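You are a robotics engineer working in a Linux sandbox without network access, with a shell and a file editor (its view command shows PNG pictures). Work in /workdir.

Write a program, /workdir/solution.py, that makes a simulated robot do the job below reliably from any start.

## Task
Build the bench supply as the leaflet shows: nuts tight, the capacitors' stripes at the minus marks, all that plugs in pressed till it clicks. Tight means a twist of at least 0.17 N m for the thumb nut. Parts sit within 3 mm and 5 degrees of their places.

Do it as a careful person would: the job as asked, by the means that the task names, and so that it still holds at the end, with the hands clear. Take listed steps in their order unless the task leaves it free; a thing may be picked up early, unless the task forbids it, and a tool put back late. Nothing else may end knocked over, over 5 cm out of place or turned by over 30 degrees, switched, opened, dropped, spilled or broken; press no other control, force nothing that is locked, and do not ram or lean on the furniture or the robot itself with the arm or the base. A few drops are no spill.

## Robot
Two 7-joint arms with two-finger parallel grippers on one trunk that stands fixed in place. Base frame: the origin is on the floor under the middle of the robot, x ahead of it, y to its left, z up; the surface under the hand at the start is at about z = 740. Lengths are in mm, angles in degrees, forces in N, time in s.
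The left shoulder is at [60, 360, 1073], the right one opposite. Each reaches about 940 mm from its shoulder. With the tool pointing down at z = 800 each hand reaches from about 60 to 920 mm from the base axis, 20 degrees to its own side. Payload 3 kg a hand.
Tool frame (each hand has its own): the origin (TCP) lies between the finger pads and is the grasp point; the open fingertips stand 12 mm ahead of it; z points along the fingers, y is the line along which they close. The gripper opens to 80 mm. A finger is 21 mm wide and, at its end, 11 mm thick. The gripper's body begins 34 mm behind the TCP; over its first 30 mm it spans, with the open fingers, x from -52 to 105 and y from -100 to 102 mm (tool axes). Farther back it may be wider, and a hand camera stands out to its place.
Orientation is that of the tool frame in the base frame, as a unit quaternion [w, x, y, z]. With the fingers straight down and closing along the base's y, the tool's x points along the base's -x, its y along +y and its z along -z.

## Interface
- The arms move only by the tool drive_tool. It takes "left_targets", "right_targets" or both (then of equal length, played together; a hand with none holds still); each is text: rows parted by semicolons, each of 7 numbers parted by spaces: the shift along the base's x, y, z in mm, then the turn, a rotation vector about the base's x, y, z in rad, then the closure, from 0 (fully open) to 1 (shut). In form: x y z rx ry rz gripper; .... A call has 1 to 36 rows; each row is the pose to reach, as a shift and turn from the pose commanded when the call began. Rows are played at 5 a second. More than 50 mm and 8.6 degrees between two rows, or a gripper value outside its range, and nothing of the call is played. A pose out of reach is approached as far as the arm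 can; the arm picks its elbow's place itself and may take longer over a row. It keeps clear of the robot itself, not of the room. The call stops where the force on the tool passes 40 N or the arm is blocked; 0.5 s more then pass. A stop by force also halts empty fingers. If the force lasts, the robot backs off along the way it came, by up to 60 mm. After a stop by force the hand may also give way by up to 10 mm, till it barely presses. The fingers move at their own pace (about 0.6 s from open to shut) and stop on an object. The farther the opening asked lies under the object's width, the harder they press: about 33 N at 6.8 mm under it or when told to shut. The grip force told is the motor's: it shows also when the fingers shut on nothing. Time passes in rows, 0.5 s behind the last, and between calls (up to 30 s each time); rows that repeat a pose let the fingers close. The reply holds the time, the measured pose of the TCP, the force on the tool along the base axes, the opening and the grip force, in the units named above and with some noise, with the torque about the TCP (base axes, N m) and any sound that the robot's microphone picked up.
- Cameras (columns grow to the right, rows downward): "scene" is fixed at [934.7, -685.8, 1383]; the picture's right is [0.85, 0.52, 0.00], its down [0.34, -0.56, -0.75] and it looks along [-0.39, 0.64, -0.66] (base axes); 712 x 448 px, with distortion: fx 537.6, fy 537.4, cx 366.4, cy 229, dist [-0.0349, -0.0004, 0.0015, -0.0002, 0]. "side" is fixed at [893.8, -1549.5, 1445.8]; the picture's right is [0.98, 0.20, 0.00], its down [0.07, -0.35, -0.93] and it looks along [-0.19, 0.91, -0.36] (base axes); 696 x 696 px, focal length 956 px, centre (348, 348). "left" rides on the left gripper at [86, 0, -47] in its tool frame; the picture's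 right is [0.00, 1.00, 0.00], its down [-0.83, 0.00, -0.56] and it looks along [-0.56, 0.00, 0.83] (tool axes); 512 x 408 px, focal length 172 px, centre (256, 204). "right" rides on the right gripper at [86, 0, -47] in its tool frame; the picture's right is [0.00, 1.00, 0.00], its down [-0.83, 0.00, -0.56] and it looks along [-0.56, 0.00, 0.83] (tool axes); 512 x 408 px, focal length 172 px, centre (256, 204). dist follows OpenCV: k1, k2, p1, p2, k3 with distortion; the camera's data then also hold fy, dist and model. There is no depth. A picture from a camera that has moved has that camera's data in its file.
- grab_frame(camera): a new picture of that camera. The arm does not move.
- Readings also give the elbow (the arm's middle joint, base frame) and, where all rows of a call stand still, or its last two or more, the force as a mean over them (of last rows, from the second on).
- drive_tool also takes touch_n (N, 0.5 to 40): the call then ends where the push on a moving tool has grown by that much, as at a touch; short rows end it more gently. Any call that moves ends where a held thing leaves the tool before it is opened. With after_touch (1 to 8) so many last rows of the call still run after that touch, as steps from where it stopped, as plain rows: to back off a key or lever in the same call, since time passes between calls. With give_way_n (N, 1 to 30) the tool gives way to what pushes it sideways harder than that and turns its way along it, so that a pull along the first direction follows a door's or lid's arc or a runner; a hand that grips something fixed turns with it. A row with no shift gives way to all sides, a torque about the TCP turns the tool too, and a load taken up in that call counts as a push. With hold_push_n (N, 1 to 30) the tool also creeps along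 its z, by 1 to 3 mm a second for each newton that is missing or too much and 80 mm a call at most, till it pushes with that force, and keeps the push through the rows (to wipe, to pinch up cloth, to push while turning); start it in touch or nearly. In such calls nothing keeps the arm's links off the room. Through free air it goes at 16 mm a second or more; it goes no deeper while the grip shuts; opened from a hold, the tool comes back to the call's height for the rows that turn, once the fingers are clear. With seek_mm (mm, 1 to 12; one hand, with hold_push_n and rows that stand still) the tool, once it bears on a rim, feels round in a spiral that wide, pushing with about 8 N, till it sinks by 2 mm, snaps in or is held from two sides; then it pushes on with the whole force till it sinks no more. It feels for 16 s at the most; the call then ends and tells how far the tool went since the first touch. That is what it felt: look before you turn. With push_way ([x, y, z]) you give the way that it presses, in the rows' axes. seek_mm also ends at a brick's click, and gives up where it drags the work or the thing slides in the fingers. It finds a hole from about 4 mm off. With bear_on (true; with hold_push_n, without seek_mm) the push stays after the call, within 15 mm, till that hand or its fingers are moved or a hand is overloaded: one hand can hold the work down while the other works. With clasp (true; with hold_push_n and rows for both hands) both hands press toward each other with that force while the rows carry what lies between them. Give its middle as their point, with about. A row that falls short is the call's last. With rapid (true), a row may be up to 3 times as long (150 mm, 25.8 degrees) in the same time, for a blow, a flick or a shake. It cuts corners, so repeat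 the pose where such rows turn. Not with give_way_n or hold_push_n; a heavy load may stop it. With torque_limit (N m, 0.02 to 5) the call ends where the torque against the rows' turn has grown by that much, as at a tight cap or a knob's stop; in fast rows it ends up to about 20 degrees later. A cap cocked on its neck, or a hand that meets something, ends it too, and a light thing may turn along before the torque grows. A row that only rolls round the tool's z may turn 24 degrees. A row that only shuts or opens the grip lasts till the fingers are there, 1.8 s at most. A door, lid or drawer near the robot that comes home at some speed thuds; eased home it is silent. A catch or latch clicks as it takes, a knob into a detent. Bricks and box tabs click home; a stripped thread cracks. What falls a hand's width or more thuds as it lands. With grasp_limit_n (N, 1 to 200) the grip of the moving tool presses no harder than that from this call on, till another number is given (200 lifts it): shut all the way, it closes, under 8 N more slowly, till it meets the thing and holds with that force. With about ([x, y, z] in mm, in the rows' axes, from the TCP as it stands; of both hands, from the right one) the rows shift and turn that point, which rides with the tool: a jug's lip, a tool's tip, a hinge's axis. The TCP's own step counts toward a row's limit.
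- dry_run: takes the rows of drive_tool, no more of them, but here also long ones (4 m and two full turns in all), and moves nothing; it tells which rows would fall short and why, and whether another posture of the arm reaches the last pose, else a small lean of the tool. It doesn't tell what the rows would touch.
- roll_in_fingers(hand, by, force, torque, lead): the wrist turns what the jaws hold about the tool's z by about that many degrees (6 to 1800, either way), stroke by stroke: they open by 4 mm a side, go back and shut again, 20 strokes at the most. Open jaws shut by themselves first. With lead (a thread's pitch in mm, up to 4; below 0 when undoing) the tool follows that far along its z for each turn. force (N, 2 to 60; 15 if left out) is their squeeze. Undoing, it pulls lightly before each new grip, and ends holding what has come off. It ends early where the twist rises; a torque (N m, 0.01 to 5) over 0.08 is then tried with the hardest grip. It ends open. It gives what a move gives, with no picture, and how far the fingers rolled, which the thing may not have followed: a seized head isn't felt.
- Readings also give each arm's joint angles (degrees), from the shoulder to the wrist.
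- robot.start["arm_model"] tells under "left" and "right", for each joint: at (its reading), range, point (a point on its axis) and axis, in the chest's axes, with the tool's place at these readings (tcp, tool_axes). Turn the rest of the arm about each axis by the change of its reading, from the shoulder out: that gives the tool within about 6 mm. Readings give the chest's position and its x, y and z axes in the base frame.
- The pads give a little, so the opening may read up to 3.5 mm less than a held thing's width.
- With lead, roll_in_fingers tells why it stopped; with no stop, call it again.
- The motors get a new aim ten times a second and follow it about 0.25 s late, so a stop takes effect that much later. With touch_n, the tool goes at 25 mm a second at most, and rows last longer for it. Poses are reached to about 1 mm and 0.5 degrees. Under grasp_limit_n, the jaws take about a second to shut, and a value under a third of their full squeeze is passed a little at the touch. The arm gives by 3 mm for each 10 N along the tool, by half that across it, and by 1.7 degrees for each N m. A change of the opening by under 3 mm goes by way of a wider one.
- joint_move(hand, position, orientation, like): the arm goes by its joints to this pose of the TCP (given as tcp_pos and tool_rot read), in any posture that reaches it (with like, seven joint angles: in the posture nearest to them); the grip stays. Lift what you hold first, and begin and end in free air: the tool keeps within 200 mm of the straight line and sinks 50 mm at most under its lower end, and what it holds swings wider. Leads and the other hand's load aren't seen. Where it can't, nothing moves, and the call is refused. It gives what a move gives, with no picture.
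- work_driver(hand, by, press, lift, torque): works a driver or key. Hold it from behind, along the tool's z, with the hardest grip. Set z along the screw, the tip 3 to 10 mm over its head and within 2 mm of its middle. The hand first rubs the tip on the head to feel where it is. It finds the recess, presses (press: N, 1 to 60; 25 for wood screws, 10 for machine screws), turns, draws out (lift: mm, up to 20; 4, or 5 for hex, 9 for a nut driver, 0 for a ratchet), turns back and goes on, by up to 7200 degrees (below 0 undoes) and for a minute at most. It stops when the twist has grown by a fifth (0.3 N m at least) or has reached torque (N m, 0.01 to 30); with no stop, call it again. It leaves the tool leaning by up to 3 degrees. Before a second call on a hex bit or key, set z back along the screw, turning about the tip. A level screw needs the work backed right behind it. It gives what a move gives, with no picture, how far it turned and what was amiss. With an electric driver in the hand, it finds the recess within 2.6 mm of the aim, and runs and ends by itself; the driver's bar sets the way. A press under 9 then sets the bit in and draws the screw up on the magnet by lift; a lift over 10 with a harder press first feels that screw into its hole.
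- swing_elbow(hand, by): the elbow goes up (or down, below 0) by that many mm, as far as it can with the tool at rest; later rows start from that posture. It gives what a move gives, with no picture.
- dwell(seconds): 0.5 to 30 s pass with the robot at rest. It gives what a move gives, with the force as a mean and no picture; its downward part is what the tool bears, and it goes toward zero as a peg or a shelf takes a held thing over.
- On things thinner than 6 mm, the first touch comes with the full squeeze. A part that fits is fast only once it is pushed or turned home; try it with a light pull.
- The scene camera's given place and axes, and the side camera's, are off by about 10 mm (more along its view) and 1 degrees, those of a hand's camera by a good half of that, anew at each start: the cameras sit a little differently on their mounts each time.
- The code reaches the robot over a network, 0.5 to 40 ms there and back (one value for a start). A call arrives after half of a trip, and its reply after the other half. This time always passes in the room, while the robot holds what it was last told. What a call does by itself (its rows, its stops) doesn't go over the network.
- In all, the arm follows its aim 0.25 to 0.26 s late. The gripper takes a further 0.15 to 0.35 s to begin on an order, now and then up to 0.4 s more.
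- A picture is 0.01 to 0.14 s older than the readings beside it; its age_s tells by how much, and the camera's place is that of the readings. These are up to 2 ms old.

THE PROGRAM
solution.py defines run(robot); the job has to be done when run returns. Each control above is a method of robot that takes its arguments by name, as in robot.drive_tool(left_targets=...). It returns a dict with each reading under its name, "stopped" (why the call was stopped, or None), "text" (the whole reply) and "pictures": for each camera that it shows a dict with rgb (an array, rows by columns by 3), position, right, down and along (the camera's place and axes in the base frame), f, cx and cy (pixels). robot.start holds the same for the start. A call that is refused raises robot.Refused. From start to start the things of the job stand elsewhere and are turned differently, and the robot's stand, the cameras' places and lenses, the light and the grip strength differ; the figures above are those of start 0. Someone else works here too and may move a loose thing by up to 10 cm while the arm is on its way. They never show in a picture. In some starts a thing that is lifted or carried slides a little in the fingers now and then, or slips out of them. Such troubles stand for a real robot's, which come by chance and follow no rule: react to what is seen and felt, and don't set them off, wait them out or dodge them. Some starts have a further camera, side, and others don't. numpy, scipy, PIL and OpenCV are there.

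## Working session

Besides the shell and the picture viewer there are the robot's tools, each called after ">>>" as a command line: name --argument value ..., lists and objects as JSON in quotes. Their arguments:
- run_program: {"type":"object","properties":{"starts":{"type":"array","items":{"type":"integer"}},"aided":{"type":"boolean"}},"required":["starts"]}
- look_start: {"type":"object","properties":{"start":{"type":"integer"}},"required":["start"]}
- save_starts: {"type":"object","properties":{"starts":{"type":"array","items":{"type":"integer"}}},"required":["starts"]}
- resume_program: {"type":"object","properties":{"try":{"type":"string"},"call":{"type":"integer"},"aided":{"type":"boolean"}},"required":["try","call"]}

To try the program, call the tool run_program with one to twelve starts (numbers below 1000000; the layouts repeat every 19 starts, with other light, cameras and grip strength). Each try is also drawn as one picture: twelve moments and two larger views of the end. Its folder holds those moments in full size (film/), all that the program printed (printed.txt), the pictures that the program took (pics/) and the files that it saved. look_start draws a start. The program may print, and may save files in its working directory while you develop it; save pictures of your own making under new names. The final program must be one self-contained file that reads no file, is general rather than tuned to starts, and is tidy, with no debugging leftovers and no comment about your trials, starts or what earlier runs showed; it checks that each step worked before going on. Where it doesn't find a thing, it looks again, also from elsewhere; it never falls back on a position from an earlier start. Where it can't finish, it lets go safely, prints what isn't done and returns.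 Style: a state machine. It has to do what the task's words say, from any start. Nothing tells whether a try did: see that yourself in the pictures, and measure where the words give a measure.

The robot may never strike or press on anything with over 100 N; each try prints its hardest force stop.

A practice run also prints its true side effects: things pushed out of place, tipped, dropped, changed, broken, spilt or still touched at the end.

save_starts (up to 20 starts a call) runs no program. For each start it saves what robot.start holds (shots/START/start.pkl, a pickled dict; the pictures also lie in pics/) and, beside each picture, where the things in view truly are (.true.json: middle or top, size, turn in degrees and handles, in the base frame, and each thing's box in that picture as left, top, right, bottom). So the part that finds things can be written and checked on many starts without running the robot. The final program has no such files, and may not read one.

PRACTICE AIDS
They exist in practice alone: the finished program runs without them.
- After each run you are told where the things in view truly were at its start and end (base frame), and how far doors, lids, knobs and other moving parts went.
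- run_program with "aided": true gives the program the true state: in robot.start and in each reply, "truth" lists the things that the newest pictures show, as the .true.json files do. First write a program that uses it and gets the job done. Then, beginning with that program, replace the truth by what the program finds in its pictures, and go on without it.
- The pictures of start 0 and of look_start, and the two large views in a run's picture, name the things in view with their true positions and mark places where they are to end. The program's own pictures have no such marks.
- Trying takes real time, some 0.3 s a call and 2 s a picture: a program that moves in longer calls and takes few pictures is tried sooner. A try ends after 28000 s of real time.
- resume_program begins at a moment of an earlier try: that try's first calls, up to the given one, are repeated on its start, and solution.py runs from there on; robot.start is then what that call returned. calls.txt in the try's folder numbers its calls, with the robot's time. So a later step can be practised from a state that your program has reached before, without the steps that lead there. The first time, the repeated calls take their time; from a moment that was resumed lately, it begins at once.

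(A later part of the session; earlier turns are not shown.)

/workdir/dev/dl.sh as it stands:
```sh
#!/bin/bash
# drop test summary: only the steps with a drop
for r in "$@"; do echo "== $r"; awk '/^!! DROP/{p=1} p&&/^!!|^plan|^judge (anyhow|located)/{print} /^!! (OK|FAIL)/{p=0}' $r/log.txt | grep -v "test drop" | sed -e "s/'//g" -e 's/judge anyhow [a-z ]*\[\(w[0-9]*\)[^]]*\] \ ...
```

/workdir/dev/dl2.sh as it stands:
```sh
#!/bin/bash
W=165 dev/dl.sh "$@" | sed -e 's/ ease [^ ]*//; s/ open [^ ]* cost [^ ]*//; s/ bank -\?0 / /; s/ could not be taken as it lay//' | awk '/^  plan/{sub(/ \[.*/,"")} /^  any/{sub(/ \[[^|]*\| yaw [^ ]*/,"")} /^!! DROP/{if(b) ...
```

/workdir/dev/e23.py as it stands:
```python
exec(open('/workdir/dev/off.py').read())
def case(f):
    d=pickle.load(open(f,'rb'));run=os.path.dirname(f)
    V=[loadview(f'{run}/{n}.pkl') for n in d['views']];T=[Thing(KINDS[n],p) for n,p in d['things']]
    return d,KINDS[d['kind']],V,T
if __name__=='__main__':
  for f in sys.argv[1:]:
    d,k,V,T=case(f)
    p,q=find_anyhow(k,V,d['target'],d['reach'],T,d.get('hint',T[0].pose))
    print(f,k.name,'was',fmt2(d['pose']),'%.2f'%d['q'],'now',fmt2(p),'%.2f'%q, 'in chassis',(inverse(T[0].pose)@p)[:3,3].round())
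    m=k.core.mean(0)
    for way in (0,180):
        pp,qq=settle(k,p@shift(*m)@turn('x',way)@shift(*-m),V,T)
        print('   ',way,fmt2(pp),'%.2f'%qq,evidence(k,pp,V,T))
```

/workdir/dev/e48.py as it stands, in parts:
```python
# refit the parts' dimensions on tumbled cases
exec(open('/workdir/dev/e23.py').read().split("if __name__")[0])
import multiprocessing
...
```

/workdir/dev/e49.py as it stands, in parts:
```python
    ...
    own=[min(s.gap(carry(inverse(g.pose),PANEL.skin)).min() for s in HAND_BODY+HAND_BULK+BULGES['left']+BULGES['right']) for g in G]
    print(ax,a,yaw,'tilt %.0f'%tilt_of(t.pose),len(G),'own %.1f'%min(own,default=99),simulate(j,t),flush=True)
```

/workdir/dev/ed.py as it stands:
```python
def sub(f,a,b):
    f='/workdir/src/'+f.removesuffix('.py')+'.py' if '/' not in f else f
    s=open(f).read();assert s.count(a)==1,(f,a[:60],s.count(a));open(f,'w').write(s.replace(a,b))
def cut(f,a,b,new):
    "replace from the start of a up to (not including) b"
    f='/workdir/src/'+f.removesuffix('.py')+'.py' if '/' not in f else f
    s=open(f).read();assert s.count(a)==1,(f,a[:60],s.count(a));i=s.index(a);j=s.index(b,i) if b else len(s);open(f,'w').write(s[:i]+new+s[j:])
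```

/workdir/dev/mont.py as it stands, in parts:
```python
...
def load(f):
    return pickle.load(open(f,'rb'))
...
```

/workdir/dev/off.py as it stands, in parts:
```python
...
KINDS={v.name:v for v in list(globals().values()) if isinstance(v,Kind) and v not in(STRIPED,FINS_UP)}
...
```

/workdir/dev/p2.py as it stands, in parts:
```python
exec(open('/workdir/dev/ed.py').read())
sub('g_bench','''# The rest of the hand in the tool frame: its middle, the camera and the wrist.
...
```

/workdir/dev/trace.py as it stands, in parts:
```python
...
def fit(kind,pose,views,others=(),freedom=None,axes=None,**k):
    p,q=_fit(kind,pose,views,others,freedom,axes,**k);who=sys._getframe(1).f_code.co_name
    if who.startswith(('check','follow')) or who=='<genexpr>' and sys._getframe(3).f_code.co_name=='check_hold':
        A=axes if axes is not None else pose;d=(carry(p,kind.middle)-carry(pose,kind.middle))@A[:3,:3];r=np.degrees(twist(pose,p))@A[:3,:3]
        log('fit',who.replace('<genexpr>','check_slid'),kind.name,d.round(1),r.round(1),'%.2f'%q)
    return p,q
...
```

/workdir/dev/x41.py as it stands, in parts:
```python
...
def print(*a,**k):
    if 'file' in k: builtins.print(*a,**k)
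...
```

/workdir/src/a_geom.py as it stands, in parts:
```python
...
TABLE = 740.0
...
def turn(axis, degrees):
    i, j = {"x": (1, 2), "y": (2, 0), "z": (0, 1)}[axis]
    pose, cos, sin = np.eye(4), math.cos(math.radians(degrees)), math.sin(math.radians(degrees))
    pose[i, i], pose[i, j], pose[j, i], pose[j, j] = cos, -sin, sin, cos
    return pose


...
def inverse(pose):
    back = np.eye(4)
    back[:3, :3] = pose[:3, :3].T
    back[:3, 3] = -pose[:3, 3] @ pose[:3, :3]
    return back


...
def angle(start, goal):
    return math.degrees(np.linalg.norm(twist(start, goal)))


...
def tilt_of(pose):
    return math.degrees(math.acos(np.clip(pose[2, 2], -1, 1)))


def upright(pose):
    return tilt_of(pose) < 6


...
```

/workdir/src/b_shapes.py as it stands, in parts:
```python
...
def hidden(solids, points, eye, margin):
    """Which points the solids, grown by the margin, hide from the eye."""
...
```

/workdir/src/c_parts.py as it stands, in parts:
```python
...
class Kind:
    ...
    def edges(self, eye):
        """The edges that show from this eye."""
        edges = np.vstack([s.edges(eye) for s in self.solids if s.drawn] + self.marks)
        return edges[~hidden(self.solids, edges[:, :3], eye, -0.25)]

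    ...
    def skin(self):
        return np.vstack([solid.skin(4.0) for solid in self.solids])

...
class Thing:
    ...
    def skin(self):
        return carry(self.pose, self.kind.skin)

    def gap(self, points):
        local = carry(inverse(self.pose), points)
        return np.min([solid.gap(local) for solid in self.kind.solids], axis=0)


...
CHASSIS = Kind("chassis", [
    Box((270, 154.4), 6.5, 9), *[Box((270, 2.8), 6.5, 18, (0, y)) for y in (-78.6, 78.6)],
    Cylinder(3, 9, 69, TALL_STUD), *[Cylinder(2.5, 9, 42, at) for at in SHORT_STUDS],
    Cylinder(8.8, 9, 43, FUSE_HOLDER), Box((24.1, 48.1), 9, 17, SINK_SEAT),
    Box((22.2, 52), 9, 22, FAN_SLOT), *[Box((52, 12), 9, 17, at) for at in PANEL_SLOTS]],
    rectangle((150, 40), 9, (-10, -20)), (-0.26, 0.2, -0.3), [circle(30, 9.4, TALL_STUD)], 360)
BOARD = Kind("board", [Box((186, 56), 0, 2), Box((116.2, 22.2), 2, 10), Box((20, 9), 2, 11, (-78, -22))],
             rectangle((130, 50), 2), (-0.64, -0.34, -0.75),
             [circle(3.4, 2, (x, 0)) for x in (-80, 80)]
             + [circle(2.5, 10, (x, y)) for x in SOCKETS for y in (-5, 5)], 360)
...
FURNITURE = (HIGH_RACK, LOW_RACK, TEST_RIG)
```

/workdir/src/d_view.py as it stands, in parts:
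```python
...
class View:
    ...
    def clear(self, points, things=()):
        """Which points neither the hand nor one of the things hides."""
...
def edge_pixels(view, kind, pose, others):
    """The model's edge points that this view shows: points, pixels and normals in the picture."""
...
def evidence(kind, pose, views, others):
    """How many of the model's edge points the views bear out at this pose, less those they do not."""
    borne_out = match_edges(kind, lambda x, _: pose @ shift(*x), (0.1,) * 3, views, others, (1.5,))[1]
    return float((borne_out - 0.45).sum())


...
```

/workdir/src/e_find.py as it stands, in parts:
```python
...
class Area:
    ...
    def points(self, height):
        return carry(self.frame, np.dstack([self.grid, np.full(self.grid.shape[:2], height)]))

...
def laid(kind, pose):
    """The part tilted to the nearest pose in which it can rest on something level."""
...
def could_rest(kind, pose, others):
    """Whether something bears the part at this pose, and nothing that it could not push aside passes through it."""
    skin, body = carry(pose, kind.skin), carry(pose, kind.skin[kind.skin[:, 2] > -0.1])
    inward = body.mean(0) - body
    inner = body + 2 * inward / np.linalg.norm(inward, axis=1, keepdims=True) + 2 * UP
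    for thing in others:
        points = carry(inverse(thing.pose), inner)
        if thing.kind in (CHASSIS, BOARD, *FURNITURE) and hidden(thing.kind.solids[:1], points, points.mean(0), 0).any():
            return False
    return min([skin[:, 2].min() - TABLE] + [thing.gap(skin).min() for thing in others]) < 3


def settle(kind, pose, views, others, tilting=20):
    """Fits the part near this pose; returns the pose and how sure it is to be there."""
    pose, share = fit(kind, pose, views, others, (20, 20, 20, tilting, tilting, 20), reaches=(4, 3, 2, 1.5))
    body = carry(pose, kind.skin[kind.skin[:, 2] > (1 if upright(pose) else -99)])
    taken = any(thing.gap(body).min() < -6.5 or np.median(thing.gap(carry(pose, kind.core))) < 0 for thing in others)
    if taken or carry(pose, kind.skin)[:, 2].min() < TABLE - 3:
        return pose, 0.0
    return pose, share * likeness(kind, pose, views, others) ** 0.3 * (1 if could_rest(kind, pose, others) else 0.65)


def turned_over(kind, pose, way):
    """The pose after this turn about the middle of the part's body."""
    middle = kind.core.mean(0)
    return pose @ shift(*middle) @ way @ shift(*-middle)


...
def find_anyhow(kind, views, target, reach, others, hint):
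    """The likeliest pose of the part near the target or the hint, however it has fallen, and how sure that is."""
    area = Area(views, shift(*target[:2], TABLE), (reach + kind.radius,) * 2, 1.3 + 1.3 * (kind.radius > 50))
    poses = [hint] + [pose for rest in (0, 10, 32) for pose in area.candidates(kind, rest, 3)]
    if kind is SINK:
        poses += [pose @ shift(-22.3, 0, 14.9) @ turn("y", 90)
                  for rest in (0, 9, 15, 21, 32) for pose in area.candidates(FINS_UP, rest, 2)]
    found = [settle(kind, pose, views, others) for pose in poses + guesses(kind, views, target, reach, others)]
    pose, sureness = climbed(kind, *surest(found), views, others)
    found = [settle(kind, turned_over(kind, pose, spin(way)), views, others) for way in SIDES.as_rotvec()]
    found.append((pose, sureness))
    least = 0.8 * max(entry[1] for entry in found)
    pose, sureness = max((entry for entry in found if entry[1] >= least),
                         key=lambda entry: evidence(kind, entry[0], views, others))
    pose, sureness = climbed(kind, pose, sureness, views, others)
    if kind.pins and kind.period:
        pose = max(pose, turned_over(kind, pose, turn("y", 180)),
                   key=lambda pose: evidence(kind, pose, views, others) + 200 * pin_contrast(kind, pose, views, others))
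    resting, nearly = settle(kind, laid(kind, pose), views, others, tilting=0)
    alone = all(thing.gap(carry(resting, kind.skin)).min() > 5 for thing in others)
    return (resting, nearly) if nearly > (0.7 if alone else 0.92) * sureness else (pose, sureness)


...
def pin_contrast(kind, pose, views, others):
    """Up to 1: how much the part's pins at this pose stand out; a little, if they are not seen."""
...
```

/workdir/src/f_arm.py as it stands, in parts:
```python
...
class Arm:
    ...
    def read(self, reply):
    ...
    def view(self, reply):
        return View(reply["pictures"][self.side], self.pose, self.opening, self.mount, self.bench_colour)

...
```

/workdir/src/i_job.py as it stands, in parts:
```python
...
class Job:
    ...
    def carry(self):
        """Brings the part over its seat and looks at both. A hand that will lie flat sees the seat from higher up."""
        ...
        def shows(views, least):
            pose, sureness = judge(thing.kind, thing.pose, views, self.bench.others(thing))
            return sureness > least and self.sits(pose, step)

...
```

```bash
cd /workdir; export OMP_NUM_THREADS=1; cat > dev/e61.py <<'E'
exec(open('/workdir/dev/e23.py').read().split("if __name__")[0])
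R=[]
for f in sorted(sum([glob.glob(f'/workdir/runs/{r}_start*/any_*.pkl') for r in sys.argv[1:]],[])):
    d,k,V,T=case(f)
    if d['q']<0.42: continue
    p=d['pose']
    seen=[len(edge_pixels(v,k,p,T)[0])/max(len(k.edges(carry(inverse(p),v.eye))),1) for v in V]
    core=[v.clear(carry(p,k.core),T).mean() for v in V]
    body=carry(p,k.skin[k.skin[:,2]>(1 if upright(p) else -99)])
    g=sorted((t.gap(body).min(),t.kind.name) for t in T)
    R.append((np.mean(seen),f[14:-4],k.name,d['q'],np.mean(core),g[:2],tilt_of(p),carry(p,k.middle)))
for r in sorted(R,key=lambda r:r[0])[:70]: print('%.2f %s %-12s q %.2f core %.2f'%r[:5],' '.join('%s %.1f'%(n[:8],g) for g,n in r[5]),'tilt %.0f'%r[6],r[7].round())
print(len(R),np.quantile([r[0] for r in R],[.05,.1,.25,.5,.75]))
E
python3 dev/e61.py 033 034 035 036 037
```

```text
0.13 037_start231/any_w118 relay        q 0.75 core 0.09 capacito 0.6 capacito 10.8 tilt 85 [530. -54. 797.]
0.15 036_start225/any_w100 rectifier    q 0.43 core 0.24 transfor -2.6 chassis -1.2 tilt 61 [577.  54. 761.]
0.15 037_start231/any_w301 fuse carrier q 0.59 core 0.15 chassis -5.3 board 47.6 tilt 90 [636. -77. 748.]
0.18 036_start224/any_w032 clamp disc   q 0.71 core 0.08 panel -1.2 chassis 46.7 tilt 30 [700.  40. 779.]
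0.21 037_start231/any_w321 capacitor    q 0.57 core 0.06 rectifie -5.9 transfor -2.6 tilt 90 [489.  33. 759.]
0.22 037_start229/any_w081 capacitor    q 0.47 core 0.24 chassis 11.3 high rac 41.1 tilt 3 [ 694. -144.  770.]
0.23 037_start231/any_w105 rectifier    q 0.61 core 0.24 capacito -6.0 board -3.8 tilt 81 [ 546. -100.  776.]
0.23 037_start228/any_w020 spacer       q 0.86 core 0.25 chassis -0.5 panel 48.8 tilt 83 [612.  32. 777.]
0.24 037_start231/any_w046 thumb nut    q 0.90 core 0.19 thumb nu -4.0 chassis 2.4 tilt 0 [463. -33. 778.]
0.25 037_start229/any_w123 rectifier    q 0.53 core 0.17 transfor -5.3 clamp di -4.7 tilt 77 [550.  37. 788.]
0.27 037_start231/any_w337 capacitor    q 0.50 core 0.10 rectifie -5.7 chassis -1.1 tilt 90 [490.  32. 759.]
0.30 037_start229/any_w179 rectifier    q 0.42 core 0.29 transfor -5.6 clamp di -4.9 tilt 96 [545.  40. 785.]
0.31 037_start231/any_w142 rectifier    q 0.46 core 0.29 chassis 1.4 transfor 7.7 tilt 90 [549. -27. 760.]
0.37 037_start231/any_w413 capacitor    q 0.55 core 0.11 chassis -1.1 spacer 1.2 tilt 90 [445. -48. 750.]
0.38 037_start231/any_w134 relay        q 0.45 core 0.38 chassis 17.3 transfor 27.8 tilt 111 [566.  81. 756.]
0.38 037_start231/any_w305 capacitor    q 0.60 core 0.49 rectifie 1.1 transfor 5.6 tilt 114 [492.  18. 783.]
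0.39 033_start105/any_w067 capacitor    q 0.53 core 0.00 capacito -2.5 board 4.4 tilt 4 [536. -79. 788.]
0.42 036_start226/any_w231 panel        q 0.45 core 0.48 meter 72.5 blue kno 81.9 tilt 88 [869.  -3. 771.]
0.47 037_start231/any_w357 capacitor    q 0.67 core 0.15 rectifie -6.5 chassis -0.1 tilt 90 [490.  33. 760.]
0.48 036_start225/any_w253 blue knob    q 0.85 core 0.46 high rac 3.1 chassis 10.1 tilt 88 [ 717. -175.  750.]
0.50 037_start231/any_w409 capacitor    q 0.51 core 0.25 chassis -1.4 spacer 0.8 tilt 90 [445. -48. 751.]
0.50 037_start231/any_w170 rectifier    q 0.54 core 0.50 chassis 16.4 transfor 25.0 tilt 128 [585.  63. 759.]
0.52 037_start229/any_w143 rectifier    q 0.45 core 0.54 chassis -6.3 board 55.8 tilt 63 [664. -45. 759.]
0.52 036_start227/any_w124 rectifier    q 0.47 core 0.46 chassis -6.5 panel 39.2 tilt 56 [667. -39. 759.]
0.54 037_start230/any_w117 fuse carrier q 0.80 core 1.00 high rac 2.7 heat sin 30.6 tilt 0 [ 786. -227.  764.]
0.54 033_start105/any_w071 capacitor    q 0.57 core 0.00 capacito -0.6 board 5.3 tilt 0 [536. -80. 788.]
0.55 037_start229/any_w199 fuse carrier q 0.80 core 1.00 high rac 2.5 heat sin 30.5 tilt 0 [ 786. -227.  764.]
0.56 036_start224/any_w276 red knob     q 0.75 core 0.65 chassis 19.7 panel 31.8 tilt 90 [760. -92. 750.]
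0.56 037_start231/any_w462 fuse carrier q 0.78 core 1.00 high rac 3.1 heat sin 30.1 tilt 0 [ 787. -227.  765.]
0.56 037_start228/any_w192 fuse carrier q 0.85 core 1.00 high rac 3.1 heat sin 29.5 tilt 0 [ 786. -228.  765.]
0.57 037_start229/any_w159 rectifier    q 0.46 core 0.72 clamp di -4.3 thumb nu -3.8 tilt 165 [543.  27. 793.]
0.57 036_start225/any_w159 fuse carrier q 0.56 core 0.61 chassis 74.2 board 81.4 tilt 154 [411.  57. 760.]
0.58 033_start107/any_w089 thumb nut    q 0.64 core 0.50 chassis 7.1 transfor 23.0 tilt 90 [554. 109. 751.]
0.59 033_start107/any_w123 relay        q 0.72 core 0.90 chassis -0.1 board 3.2 tilt 90 [ 630. -116.  759.]
0.59 036_start224/any_w164 fuse carrier q 0.67 core 0.67 chassis -6.3 board 43.4 tilt 46 [655. -70. 756.]
0.59 033_start104/any_w232 red knob     q 0.78 core 0.58 low rack 7.7 chassis 22.2 tilt 0 [ 676. -212.  749.]
0.60 037_start231/any_w325 capacitor    q 0.51 core 0.51 rectifie -6.4 transfor -2.6 tilt 90 [489.  35. 760.]
0.60 034_start210/any_w049 fuse carrier q 0.73 core 0.88 chassis -6.5 board 40.7 tilt 73 [662. -59. 764.]
0.61 037_start231/any_w186 rectifier    q 0.49 core 0.60 transfor 7.9 chassis 10.7 tilt 90 [492.  36. 769.]
0.61 037_start229/any_w131 rectifier    q 0.47 core 0.70 thumb nu -3.8 clamp di -2.6 tilt 77 [561.  47. 797.]
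0.61 034_start210/any_w053 fuse carrier q 0.79 core 0.83 chassis -6.2 board 41.4 tilt 70 [662. -58. 763.]
0.62 035_start212/any_w062 thumb nut    q 0.83 core 0.57 chassis 6.8 board 17.3 tilt 52 [464.  24. 750.]
0.62 036_start225/any_w167 fuse carrier q 0.70 core 0.74 chassis 75.4 board 81.2 tilt 180 [413.  51. 760.]
0.62 037_start229/any_w235 red knob     q 0.93 core 0.69 blue kno 50.0 high rac 54.1 tilt 180 [ 854. -165.  748.]
0.63 037_start228/any_w032 spacer       q 0.49 core 0.40 board -4.0 board's  -0.1 tilt 147 [612. 146. 762.]
0.63 036_start224/any_w073 capacitor    q 0.73 core 0.64 low rack 0.3 rectifie 17.4 tilt 90 [ 731. -279.  762.]
0.64 036_start226/any_w255 panel        q 0.48 core 0.53 meter 82.1 blue kno 135.1 tilt 81 [857.  18. 814.]
0.65 037_start231/any_w162 rectifier    q 0.50 core 0.71 transfor 2.4 chassis 7.1 tilt 101 [494.  28. 768.]
0.67 037_start228/any_w260 blue knob    q 0.79 core 0.62 chassis 5.6 high rac 25.8 tilt 0 [ 740. -124.  748.]
0.67 037_start228/any_w024 spacer       q 0.46 core 0.54 chassis -3.7 panel 48.9 tilt 94 [643.   7. 759.]
0.68 036_start225/any_w257 blue knob    q 0.85 core 0.74 high rac 3.1 chassis 9.7 tilt 86 [ 717. -175.  750.]
0.69 037_start230/any_w080 rectifier    q 0.69 core 0.79 chassis -0.6 board 5.2 tilt 90 [597. -99. 758.]
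0.69 036_start224/any_w209 fuse carrier q 0.55 core 0.75 chassis 99.7 board's  103.7 tilt 81 [436. 111. 746.]
0.69 036_start224/any_w099 capacitor    q 0.72 core 0.97 chassis -0.7 board 0.6 tilt 90 [ 624. -152.  759.]
0.69 036_start225/any_w261 blue knob    q 0.76 core 0.75 high rac 4.9 chassis 8.3 tilt 90 [ 716. -173.  750.]
0.70 037_start231/any_w050 thumb nut    q 0.80 core 0.50 thumb nu -3.8 chassis 4.2 tilt 0 [463. -31. 778.]
0.70 036_start224/any_w201 fuse carrier q 0.62 core 0.75 chassis 101.7 board's  103.6 tilt 81 [436. 111. 747.]
0.71 036_start225/any_w269 blue knob    q 0.73 core 0.75 high rac 5.2 chassis 7.8 tilt 90 [ 710. -178.  751.]
0.71 033_start104/any_w093 relay        q 0.64 core 1.00 chassis 4.0 board 9.5 tilt 0 [586. -72. 757.]
0.72 037_start228/any_w250 red knob     q 0.82 core 0.74 blue kno 40.5 chassis 51.2 tilt 0 [825. -64. 749.]
0.72 036_start224/any_w051 thumb nut    q 0.60 core 0.89 transfor -0.2 chassis 0.3 tilt 180 [541.  35. 757.]
0.74 033_start105/any_w043 thumb nut    q 0.71 core 0.76 chassis 1.0 transfor 13.2 tilt 0 [519.  56. 747.]
0.74 037_start231/any_w345 capacitor    q 0.71 core 0.41 rectifie -6.3 chassis -0.2 tilt 90 [490.  34. 760.]
0.74 037_start231/any_w389 capacitor    q 0.71 core 0.45 rectifie -6.5 transfor -0.6 tilt 90 [490.  34. 760.]
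0.74 037_start231/any_w247 fuse carrier q 0.55 core 1.00 chassis -1.2 board 11.5 tilt 53 [553. -50. 753.]
0.75 036_start224/any_w055 thumb nut    q 0.74 core 0.89 transfor -0.2 chassis 0.8 tilt 180 [541.  35. 758.]
0.75 033_start106/any_w155 fuse carrier q 0.75 core 1.00 chassis 101.8 board 104.9 tilt 0 [447. 117. 759.]
0.75 037_start231/any_w349 capacitor    q 0.64 core 0.42 rectifie -6.1 chassis 0.3 tilt 90 [486.  39. 760.]
0.75 037_start231/any_w385 capacitor    q 0.71 core 0.44 rectifie -6.5 transfor -0.7 tilt 89 [491.  34. 761.]
0.75 036_start225/any_w142 fuse carrier q 0.61 core 0.75 chassis 99.9 board's  108.5 tilt 81 [433. 109. 747.]
630 [0.57431554 0.74305513 0.88442291 0.98543471 1.        ]
```

```bash
cd /workdir; for s in 228 229 230; do bash dev/dl2.sh runs/037_start$s | cut -c1-120; done | head -230
```

```text
== runs/037_start228
!! OK thumb nut 79 s setbacks 1
!! DROP capacitor row 10 at [555. -66. 799.]
  any w081 90 tilt 180.0] [ 552. -145.  761.] 0.71
  any w085 30 tilt 180.0] [ 552. -145.  760.] 0.85
  plan PINCH right score -1.34 w 22 z 17 lean 0->0 yaw 30->0
  any w090 90 tilt 180.0] [426. 106. 761.] 0.72
  plan REST left score -0.09 w 22 z -2 lean -39->31 yaw -54->-90
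  any w095 90 tilt 90.0] [425. 112. 751.] 0.67
  plan REST right score 0.34 w 22 z 36 lean 0->0 yaw 91->30
  any w100 90 tilt 90.0] [424. 106. 751.] 0.61
  any w104 30 tilt 90.0] [424. 106. 751.] 0.56
  plan PLUG left score 0.56 w 22 z 27 lean 31->-59 yaw 30->-96
!! OK capacitor 338 s setbacks 4
!! DROP relay row 3 at [ 648. -123.  805.]
  any w112 90 tilt 90.0] [ 707. -162.  753.] 0.83
  any w116 30 tilt 90.0] [ 707. -162.  753.] 0.81
  plan PINCH right score 0.21 w 21 z 11 lean 0->0 yaw 140->-40
  any w121 90 tilt 90.0] [423. 110. 753.] 0.78
  plan RACK right score 0.45 w 20 z 18 lean -53->37 yaw 136->45
  any w126 90 tilt 0.0] [ 751. -192.  779.] 0.78
  plan PLUG right score 0.94 w 26 z 17 lean 0->0 yaw 135->-40
!! OK relay 208 s setbacks 3
!! DROP rectifier row 4 at [ 621. -156.  804.]
  any w132 90 tilt 90.0] [ 611. -220.  752.] 0.79
  any w136 30 tilt 90.0] [ 611. -220.  751.] 0.76
  plan REST right score -1.05 w 20 z 10 lean 0->0 yaw 38->-30
  any w141 90 tilt 90.0] [423. 106. 751.] 0.81
  plan REST right score -1.03 w 20 z 3 lean 0->0 yaw 149->60
  any w146 90 tilt 90.0] [422. 105. 751.] 0.73
  plan REST right score -1.03 w 20 z 10 lean 0->0 yaw 239->240
  any w151 90 tilt 90.0] [423. 107. 751.] 0.81
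  plan REST right score -1.04 w 20 z 3 lean 0->0 yaw 59->-30
  any w156 90 tilt 90.0] [423. 107. 751.] 0.78
  plan REST right score -1.03 w 20 z 12 lean 0->0 yaw 150->60
  any w161 90 tilt 90.0] [423. 106. 751.] 0.76
  plan REST right score -1.03 w 20 z 3 lean 0->0 yaw 240->240
  any w166 90 tilt 90.0] [425. 108. 751.] 0.79
  plan REST right score -1.04 w 20 z 12 lean 0->0 yaw 58->-30
  any w171 90 tilt 90.0] [423. 106. 751.] 0.79
  plan REST right score -1.03 w 20 z 3 lean -0->0 yaw 149->60
  any w176 90 tilt 90.0] [423. 105. 751.] 0.78
  plan REST right score -1.03 w 20 z 10 lean 0->0 yaw 239->240
!! FAIL rectifier time 545 s
!! DROP fuse carrier row 5 at [689. -98. 817.]
  any w182 90 tilt 90.0] [ 705. -119.  758.] 0.92
  plan PINCH right score -0.55 w 16 z 2 lean 0->0 yaw -50->160
  any w187 90 tilt 90.0] [449. 171. 748.] 0.89
  plan RACK right score -0.31 w 16 z 7 lean -46->44 yaw -19->-87
  any w192 90 tilt 0.0] [ 786. -228.  765.] 0.85
  plan PLUG right score 0.92 w 16 z 16 lean -10->-10 yaw 155->161
!! OK fuse carrier 196 s setbacks 3
!! DROP heat sink row 8 at [679. -69. 786.]
  any w198 90 tilt 133.2] [ 737. -124.  783.] 0.58
  any w202 30 tilt 134.1] [ 747. -132.  769.] 0.84
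  plan REST left score 0.12 w 50 z 16 lean -30->15 yaw -226->-210
  any w207 90 tilt 90.0] [446. 181. 755.] 0.92
  plan REST left score 0.50 w 50 z 30 lean -39->25 yaw -30->-180
  any w212 90 tilt 155.6] [448. 177. 770.] 0.92
  plan REST left score 0.07 w 50 z -0 lean -39->25 yaw -1->-210
  any w217 90 tilt 90.0] [445. 180. 755.] 0.91
  plan REST left score 0.50 w 50 z 30 lean -39->25 yaw -30->-180
  any w222 90 tilt 155.8] [448. 178. 770.] 0.92
  plan REST left score 0.07 w 50 z -0 lean -39->25 yaw -0->-210
  any w227 90 tilt 90.0] [445. 181. 755.] 0.91
  plan REST left score 0.50 w 50 z 30 lean -39->25 yaw -30->-180
  any w232 90 tilt 155.6] [449. 177. 770.] 0.91
  plan REST left score 0.07 w 50 z 28 lean -39->25 yaw 0->-210
  any w237 90 tilt 90.0] [444. 180. 755.] 0.89
  plan REST left score 0.50 w 50 z 30 lean -39->25 yaw -30->-180
!! FAIL heat sink time 558 s
!! OK red knob 88 s setbacks 1
!! OK blue knob 94 s setbacks 1
== runs/037_start229
!! OK clamp disc 83 s setbacks 1
!! OK capacitor 172 s setbacks 2
!! DROP capacitor row 2 at [ 708. -256.  789.]
  any w065 90 tilt 145.3] [ 796. -248.  806.] 0.30
  any w069 90 tilt 146.2] [ 791. -290.  807.] 0.35
  any w073 30 tilt 96.3] [ 792. -292.  771.] 0.27
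  any w077 90 tilt 14.3] [ 805. -251.  801.] 0.27
  any w081 90 tilt 2.7] [ 694. -144.  770.] 0.47
  any w085 30 tilt 111.6] [ 733. -182.  787.] 0.22
!! FAIL capacitor lost 134 s
!! DROP relay row 10 at [574. -99. 801.]
  any w090 90 tilt 90.0] [562. -86. 783.] 0.67
  plan PINCH left score -0.11 w 27 z 11 lean 0->0 yaw -40->-100
  any w095 90 tilt 90.0] [416. 115. 750.] 0.81
  plan REST left score 0.55 w 26 z 12 lean -30->25 yaw 79->30
  any w100 90 tilt 90.0] [424. 121. 750.] 0.84
  plan REST left score 0.54 w 26 z 21 lean 25->-30 yaw -148->-150
  any w105 90 tilt 40.0] [414. 116. 752.] 0.59
  any w109 30 tilt 35.6] [414. 115. 752.] 0.93
  plan PLUG left score 0.91 w 26 z 27 lean 15->-21 bank -1 yaw -150->-222
!! OK relay 257 s setbacks 4
!! DROP rectifier row 8 at [554. -92. 831.]
  any w115 90 tilt 12.0] [517. -44. 781.] 0.29
  any w119 90 tilt 62.1] [562.  23. 788.] 0.36
  any w123 30 tilt 76.8] [550.  37. 788.] 0.53
  plan RACK right score -0.55 w 20 z 16 lean -46->30 bank 14 yaw 136->47
!! TROUBLE pick Slip(the part has slipped out of the fingers)
  any w127 90 tilt 74.7] [558.  49. 791.] 0.35
  any w131 30 tilt 76.8] [561.  47. 797.] 0.47
  any w135 90 tilt 163.9] [604.  20. 781.] 0.35
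  any w139 30 tilt 89.7] [582.  58. 763.] 0.40
  any w143 90 tilt 62.8] [664. -45. 759.] 0.45
  any w147 30 tilt 100.9] [686. -29. 759.] 0.23
  plan PINCH right score -5.22 w 29 z 7 lean 0->0 yaw 60->60
!! T pick(the fingers did not get the rectifier)
  any w151 90 tilt 36.7] [540.  40. 790.] 0.33
  any w155 30 tilt 142.2] [544.  37. 797.] 0.36
  any w159 90 tilt 165.2] [543.  27. 793.] 0.46
  any w163 30 tilt 81.4] [547.  33. 788.] 0.41
  any w167 90 tilt 7.7] [594.  21. 776.] 0.35
  any w171 30 tilt 70.3] [566.  34. 796.] 0.39
  any w175 90 tilt 37.4] [567.  18. 785.] 0.38
  any w179 30 tilt 95.8] [545.  40. 785.] 0.42
!! FAIL rectifier lost 435 s
!! DROP fuse carrier row 2 at [ 721. -151.  816.]
  any w184 90 tilt 180.0] [ 755. -145.  760.] 0.87
  plan PINCH right score -1.45 w 16 z -3 lean 0->0 yaw 90->150
  any w189 90 tilt 180.0] [510. 131. 760.] 0.91
  plan REST right score -0.34 w 16 z -5 lean -30->25 yaw 82->90
  any w194 90 tilt 90.0] [425. 110. 748.] 0.86
  plan RACK right score -0.24 w 16 z 7 lean -46->44 yaw 87->-13
  any w199 90 tilt 0.0] [ 786. -227.  764.] 0.80
  plan PLUG right score 0.92 w 16 z 14 lean 0->0 yaw 135->138
!! OK fuse carrier 261 s setbacks 4
!! OK panel 87 s setbacks 1
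!! DROP red knob row 9 at [ 727. -107.  822.]
  any w227 90 tilt 84.2] [ 652. -187.  757.] 0.16
  any w231 90 tilt 57.9] [ 700. -110.  808.] 0.19
  any w235 90 tilt 180.0] [ 854. -165.  748.] 0.93
  any w239 30 tilt 180.0] [ 854. -165.  748.] 0.83
  plan REST right score 0.15 w 20 z -5 lean 15->-46 yaw 34->-0
  any w244 90 tilt 90.0] [427. 113. 750.] 0.78
  plan REST right score 0.49 w 20 z 12 lean -30->15 yaw 175->180
  any w249 90 tilt 0.0] [425. 117. 748.] 0.70
  plan CLIP right score 0.98 w 20 z 15 lean 0->0 yaw -49->28
!! OK red knob 267 s setbacks 3
!! OK blue knob 69 s setbacks 1
== runs/037_start230
!! OK capacitor 100 s setbacks 1
!! DROP capacitor row 2 at [ 697. -259.  787.]
  any w051 90 tilt 52.6] [ 707. -269.  767.] 0.72
  plan PINCH right score 0.28 w 30 z 17 lean 0->0 yaw 120->60
  any w056 90 tilt 90.0] [411.  51. 750.] 0.73
  plan PLUG right score 0.44 w 22 z 30 lean 31->-59 yaw 242->-9
!! T insert(the capacitor did not go in)
  plan PLUG right score 0.44 w 22 z 30 lean 31->-59 yaw 242->-9
!! T insert(the capacitor did not go in)
  plan REST right score -0.61 w 22 z 30 lean -57->31 yaw -9->0
  any w063 90 tilt 90.0] [414. 118. 752.] 0.72
  plan PLUG right score 0.53 w 22 z 36 lean -46->44 yaw 180->139
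!! OK capacitor 286 s setbacks 5
!! OK relay 81 s setbacks 1
!! DROP rectifier row 10 at [507. -71. 834.]
  any w080 90 tilt 90.0] [597. -99. 758.] 0.69
  any w084 30 tilt 90.0] [596. -99. 759.] 0.72
!! T drag(the rectifier)
  any w088 90 tilt 90.0] [ 641. -142.  758.] 0.71
  any w092 30 tilt 90.0] [ 641. -142.  758.] 0.66
  plan REST right score 0.16 w 21 z -0 lean 15->15 yaw 139->180
  any w097 90 tilt 90.0] [440. 119. 750.] 0.67
  plan PLUG right score 0.47 w 21 z 15 lean 31->-59 yaw -1->136
!! OK rectifier 216 s setbacks 3
!! DROP fuse carrier row 10 at [594. -35. 828.]
  any w103 90 tilt 90.0] [641. -79. 765.] 0.77
  any w107 30 tilt 90.0] [641. -79. 765.] 0.83
  plan REST right score -0.90 w 16 z 7 lean 25->25 yaw 132->90
  any w112 90 tilt 90.0] [440. 119. 748.] 0.86
  plan RACK right score -0.41 w 16 z 7 lean -46->44 yaw 90->-8
  any w117 90 tilt 0.0] [ 786. -227.  764.] 0.80
  plan PLUG right score 0.94 w 16 z 14 lean 0->0 yaw 135->136
!! OK fuse carrier 212 s setbacks 3
!! OK fan 79 s setbacks 1
!! DROP panel row 7 at [ 673. -120.  778.]
  any w136 90 tilt 27.6] [671.  -2. 799.] 0.37
  any w140 30 tilt 1.3] [636. -69. 799.] 0.22
  any w144 90 tilt 166.1] [728. -92. 770.] 0.25
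  any w148 90 tilt 62.7] [711. -90. 775.] 0.78
  any w152 30 tilt 62.7] [711. -90. 775.] 0.79
  plan PINCH right score 0.21 w 29 z 43 lean 0->0 yaw -80->100
  any w157 90 tilt 78.1] [442. 120. 765.] 0.81
  plan REST right score 0.46 w 3 z 19 lean 25->-46 yaw 4->-60
  any w162 90 tilt 78.1] [427. 145. 765.] 0.81
  plan REST left score 0.39 w 3 z 19 lean 15->-46 yaw -59->-60
  any w167 90 tilt 78.1] [429. 139. 765.] 0.82
  plan REST left score 0.40 w 3 z 19 lean 15->-46 yaw -61->-60
  any w172 90 tilt 78.1] [428. 143. 765.] 0.80
  plan REST left score 0.40 w 3 z 19 lean 15->-46 yaw -57->-60
  any w177 90 tilt 78.1] [429. 144. 765.] 0.79
  plan REST left score 0.40 w 3 z 19 lean 15->-46 yaw -61->-60
  any w182 90 tilt 78.1] [426. 145. 765.] 0.80
  plan REST left score 0.40 w 3 z 19 lean 15->-46 yaw -61->-60
!! FAIL panel time 549 s
```

```bash
cd /workdir; export OMP_NUM_THREADS=1; cat > dev/e62.py <<'E'
exec(open('/workdir/dev/e23.py').read().split("if __name__")[0])
for f in sorted(sum([glob.glob(f'/workdir/runs/{r}_start*/any_*.pkl') for r in sys.argv[1:]],[])):
    d=pickle.load(open(f,'rb'))
    k=KINDS[d['kind']]
    if d['q']<0.55 or not(k.pins and k.period): continue
    p=d['pose'];t=tilt_of(p)
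    if min(abs(t-x) for x in(0,90,180))<3: continue
    d,k,V,T=case(f)
    o=turned_over(k,p,turn('y',180))
    print(f[14:-4],k.name,'q %.2f gap %.0f'%(d['q'],min(x.gap(carry(p,k.skin)).min() for x in T)),*['| tilt %.0f ev %.0f pin %.2f unst %.0f low %.1f'%(tilt_of(q),evidence(k,q,V,T),pin_contrast(k,q,V,T),angle(q,laid(k,q)),carry(q,k.skin)[:,2].min()-TABLE) for q in(p,o)])
E
python3 dev/e62.py 032 033 034 035 036 037; cat dev/e46.py
```

```text
032_start101/any_w143 relay q 0.93 gap -0 | tilt 47 ev 93 pin 0.30 unst 43 low 9.6 | tilt 133 ev 46 pin 0.09 unst 43 low 8.9
032_start101/any_w147 relay q 0.89 gap 0 | tilt 41 ev 103 pin 0.30 unst 1 low 9.3 | tilt 139 ev 57 pin 0.14 unst 41 low 9.2
033_start104/any_w126 relay q 0.88 gap 87 | tilt 34 ev 104 pin 0.30 unst 6 low -0.9 | tilt 146 ev 52 pin 0.08 unst 34 low 0.2
033_start104/any_w132 rectifier q 0.58 gap 7 | tilt 41 ev 40 pin 0.37 unst 1 low -0.1 | tilt 139 ev -10 pin 0.11 unst 41 low -0.4
033_start104/any_w136 rectifier q 0.58 gap 7 | tilt 41 ev 32 pin 0.30 unst 1 low 0.4 | tilt 139 ev -17 pin 0.11 unst 41 low 0.1
033_start104/any_w157 heat sink q 0.71 gap 1 | tilt 28 ev 321 pin 0.30 unst 1 low -0.1 | tilt 152 ev 311 pin 0.39 unst 28 low -0.1
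033_start104/any_w161 heat sink q 0.76 gap 1 | tilt 28 ev 357 pin 0.30 unst 1 low 0.4 | tilt 152 ev 343 pin 0.21 unst 28 low 0.4
033_start105/any_w118 rectifier q 0.65 gap 59 | tilt 41 ev 52 pin 0.30 unst 1 low -0.2 | tilt 139 ev 10 pin 0.09 unst 41 low -0.5
033_start106/any_w113 relay q 0.65 gap 87 | tilt 41 ev 51 pin 0.30 unst 1 low 0.9 | tilt 139 ev 11 pin 0.09 unst 41 low 0.9
033_start106/any_w135 rectifier q 0.56 gap 46 | tilt 41 ev 28 pin 0.30 unst 1 low -0.4 | tilt 139 ev -18 pin 0.09 unst 41 low 0.2
033_start106/any_w183 heat sink q 0.71 gap 42 | tilt 28 ev 285 pin 0.30 unst 1 low -0.2 | tilt 152 ev 256 pin 0.19 unst 28 low -0.2
033_start107/any_w137 relay q 0.58 gap 72 | tilt 41 ev 31 pin 0.30 unst 1 low -0.2 | tilt 139 ev -21 pin 0.06 unst 41 low -0.2
033_start107/any_w239 heat sink q 0.65 gap 52 | tilt 28 ev 256 pin 0.30 unst 1 low 0.3 | tilt 152 ev 236 pin 0.19 unst 28 low 0.3
034_start205/any_w055 heat sink q 0.57 gap -1 | tilt 72 ev 133 pin 0.93 unst 18 low 9.0 | tilt 108 ev 141 pin 0.24 unst 18 low 9.0
034_start205/any_w059 heat sink q 0.81 gap -2 | tilt 72 ev 400 pin 0.16 unst 18 low 0.1 | tilt 108 ev 403 pin 0.73 unst 18 low 0.1
036_start224/any_w158 rectifier q 0.78 gap 103 | tilt 35 ev 79 pin 0.30 unst 6 low -0.9 | tilt 145 ev -1 pin 0.12 unst 35 low -0.4
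036_start225/any_w188 heat sink q 0.62 gap -1 | tilt 87 ev 210 pin 0.22 unst 6 low 6.3 | tilt 93 ev 202 pin 0.22 unst 6 low 6.3
036_start225/any_w202 heat sink q 0.76 gap 84 | tilt 28 ev 356 pin 0.30 unst 1 low 0.2 | tilt 152 ev 329 pin 0.14 unst 28 low 0.2
036_start226/any_w176 heat sink q 0.62 gap 88 | tilt 28 ev 190 pin 0.30 unst 1 low -0.4 | tilt 152 ev 166 pin 0.19 unst 28 low -0.4
036_start226/any_w180 heat sink q 0.61 gap 88 | tilt 28 ev 193 pin 0.30 unst 1 low -1.1 | tilt 152 ev 161 pin 0.23 unst 28 low -1.1
036_start227/any_w106 relay q 0.61 gap 89 | tilt 41 ev 43 pin 0.30 unst 1 low -0.2 | tilt 139 ev -12 pin 0.06 unst 41 low -0.2
036_start227/any_w110 relay q 0.64 gap 90 | tilt 41 ev 54 pin 0.30 unst 1 low 0.6 | tilt 139 ev -4 pin 0.09 unst 41 low -0.1
036_start227/any_w146 rectifier q 0.64 gap 82 | tilt 41 ev 50 pin 0.30 unst 1 low -1.0 | tilt 139 ev 3 pin 0.07 unst 41 low -1.3
036_start227/any_w150 rectifier q 0.64 gap 83 | tilt 41 ev 50 pin 0.30 unst 1 low -0.9 | tilt 139 ev -3 pin 0.11 unst 41 low -0.3
037_start228/any_w198 heat sink q 0.58 gap 6 | tilt 133 ev 102 pin 0.64 unst 47 low 4.5 | tilt 47 ev 103 pin 0.15 unst 14 low 4.5
037_start228/any_w202 heat sink q 0.84 gap 0 | tilt 134 ev 508 pin 0.49 unst 44 low 0.7 | tilt 46 ev 521 pin 0.30 unst 44 low 0.7
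037_start228/any_w212 heat sink q 0.92 gap 35 | tilt 156 ev 512 pin 0.55 unst 24 low 0.2 | tilt 24 ev 527 pin 0.30 unst 3 low -0.5
037_start228/any_w222 heat sink q 0.92 gap 35 | tilt 156 ev 522 pin 0.60 unst 24 low 0.3 | tilt 24 ev 529 pin 0.30 unst 3 low -0.4
037_start228/any_w232 heat sink q 0.91 gap 34 | tilt 156 ev 503 pin 0.47 unst 24 low 0.2 | tilt 24 ev 518 pin 0.30 unst 2 low -0.5
037_start229/any_w105 relay q 0.59 gap 102 | tilt 40 ev 38 pin 0.30 unst 0 low 0.3 | tilt 140 ev -7 pin 0.08 unst 40 low -0.3
037_start229/any_w109 relay q 0.93 gap 101 | tilt 36 ev 124 pin 0.30 unst 4 low -0.6 | tilt 144 ev 59 pin 0.07 unst 36 low 0.1
037_start230/any_w070 relay q 0.89 gap -1 | tilt 34 ev 92 pin 0.30 unst 6 low 8.2 | tilt 146 ev 23 pin 0.05 unst 34 low 9.1
037_start230/any_w074 relay q 0.89 gap -1 | tilt 35 ev 110 pin 0.30 unst 5 low 8.1 | tilt 145 ev 63 pin 0.05 unst 35 low 8.8
037_start231/any_w105 rectifier q 0.61 gap -6 | tilt 81 ev 10 pin 0.30 unst 20 low 22.8 | tilt 99 ev 6 pin 0.30 unst 20 low 22.2
037_start231/any_w118 relay q 0.75 gap 1 | tilt 85 ev 15 pin 0.30 unst 18 low 43.3 | tilt 95 ev 1 pin 0.30 unst 18 low 42.8
# simulate the whole recovery of a located drop case with the planner alone
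exec(open('/workdir/dev/e31.py').read().rsplit("if __name__",1)[0])
def simulate(j,t,n=5):
    j.bench.missing=lambda:[];left=len(j.todo);o=[];t0=time.time()
    while len(j.todo)==left and len(o)<n:
        j.located=t;s=j.choose()
        if s is State.DRAG:
            r=Planner(j.bench,j.arms,t,None).drag()
            if not r: o.append('STUCK');break
            t.pose=shift(*r[2])@t.pose;o.append('drag%s/%.0f'%((r[2]@j.bench.chassis.pose[:3,:3])[:2].round(),heading_of(r[1])[1]))
        elif s is State.PICK:
            o.append('PINCH '*int(j.plan.grasp.slack>4)+short(j.plan));do(j);t.pose=levelled(t.kind,min((t.pose@f for f in t.kind.flips),key=tilt_of));o[-1]+=' t%.0f'%tilt_of(t.pose)
    return ('OK ' if len(j.todo)<left else 'FAIL ')+'; '.join(o)+' %.0fs'%(time.time()-t0)
if __name__=='__main__':
  for f in sys.argv[1:]:
    j,t,V=dropjob(f);print(f[5:],t.kind.name,fmt2(t.pose),simulate(j,t),flush=True)
```

```bash
cd /workdir; export OMP_NUM_THREADS=1; cp -r src dev/src_bak14; cat > /tmp/ed1.py <<'E'
exec(open('dev/ed.py').read())
sub('e_find','''        pose = max(pose, turned_over(kind, pose, turn("y", 180)),
                   key=lambda pose: evidence(kind, pose, views, others) + 200 * pin_contrast(kind, pose, views, others))
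''','''        pose = max(pose, turned_over(kind, pose, turn("y", 180)),
                   key=lambda end: evidence(kind, end, views, others) + 200 * pin_contrast(kind, end, views, others)
                   - 3 * min(angle(end, laid(kind, end)), 25))
''')
sub('e_find','''    """Fits the part near this pose; returns the pose and how sure it is to be there."""
    pose, share = fit(kind, pose, views, others, (20, 20, 20, tilting, tilting, 20), reaches=(4, 3, 2, 1.5))
    body = carry(pose, kind.skin[kind.skin[:, 2] > (1 if upright(pose) else -99)])
    taken = any(thing.gap(body).min() < -6.5 or np.median(thing.gap(carry(pose, kind.core))) < 0 for thing in others)
    if taken or carry(pose, kind.skin)[:, 2].min() < TABLE - 3:
        return pose, 0.0
    return pose, share''','''    """Fits the part near this pose; returns the pose and how sure it is to be there, less so if little of it shows."""
    pose, share = fit(kind, pose, views, others, (20, 20, 20, tilting, tilting, 20), reaches=(4, 3, 2, 1.5))
    body, core = carry(pose, kind.skin[kind.skin[:, 2] > (1 if upright(pose) else -99)]), carry(pose, kind.core)
    taken = any(thing.gap(body).min() < -6.5 or np.median(thing.gap(core)) < 0 for thing in others)
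    if taken or carry(pose, kind.skin)[:, 2].min() < TABLE - 3:
        return pose, 0.0
    share *= min(0.1 + 2 * np.mean([view.clear(core, others) for view in views]), 1)
    return pose, share''')
sub('e_find','''        if thing.kind in (CHASSIS, BOARD, *FURNITURE) and hidden(thing.kind.solids[:1], points, points.mean(0), 0).any():
''','''        fixed = thing.kind in (CHASSIS, BOARD, *FURNITURE)
        if fixed and hidden(thing.kind.solids[:1], points, points.mean(0), 0).any():
''')
E
python3 /tmp/ed1.py; cat dev/e31.py; grep -rn "\.force" src/
```

```text
# planner on a located drop case
exec(open('/workdir/dev/d3.py').read().split("if __name__")[0])
exec(open('/workdir/dev/e23.py').read().split("if __name__")[0].split('\n',1)[1])
def dropjob(f,pose=None):
    d,k,V,T=case(f);run=os.path.dirname(f);st=sorted(glob.glob(run+'/st_*.pkl'),key=os.path.getmtime);st=[s for s in st if os.path.getmtime(s)<=os.path.getmtime(f)] or st
    j=job(sorted(st)[0]);j.todo=leaflet_steps();b=j.bench;b.things=T;b.chassis=T[0]
    while j.todo[0].kind is not k: j.todo.pop(0)
    for t in T:
        if t.kind is k: t.base=T[0]
    t=b.found(k,d['pose'] if pose is None else pose,V)
    if t is None: print('not oriented');t=Thing(k,d['pose']);T.append(t)
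    j.located=t;return j,t,V
def draw(j,t,half=150):
    im=np.full((800,800,3),255,np.uint8);s=400/half;c=t.pose[:2,3];F=turn('z',yaw_of(j.bench.chassis.pose))[:2,:2]
    for o in j.bench.things:
        for p in o.skin():
            x,y=(p[:2]-c)@F*s;g=int(np.clip(200-3*(p[2]-TABLE),0,200));cv2.circle(im,(int(400+x),int(400-y)),1,(0,0,255) if o is t else (g,g,0),-1)
    return im
if __name__=='__main__':
  ims=[]
  for f in sys.argv[1:]:
    j,t,V=dropjob(f);P=Planner(j.bench,j.arms,t,j.todo[0]);G=grasps_for(t.kind,t.pose);print(f,t.kind.name,fmt2(t.pose),len(G),'grasps')
    Q=[]
    for g in G:
        for a in j.arms:
            T=t.pose@g.approach;Q.append((j.bench.room(a,T,g.span+5,P.obstacles,10.),a.comfort(T),a.side,heading_of(T).round(),g.width,[(o.kind.name,round(r,1)) for o in j.bench.others(t) for r in[j.bench.room(a,T,g.span+5,o.skin(),10.)] if r<2 and len(G)<60]))
    for r in sorted(Q,key=lambda r:-r[0]+100*(r[1]<0))[:6]: print('   room %.1f comfort %.2f'%r[:2],*r[2:])
    ims.append(cv2.resize(draw(j,t),None,fx=.6,fy=.6,interpolation=cv2.INTER_AREA))
  mont(ims,3,'/workdir/dev/a.png')
src/f_arm.py:59:        self.force = np.array(reply[self.side + "_wrist_force"])
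```

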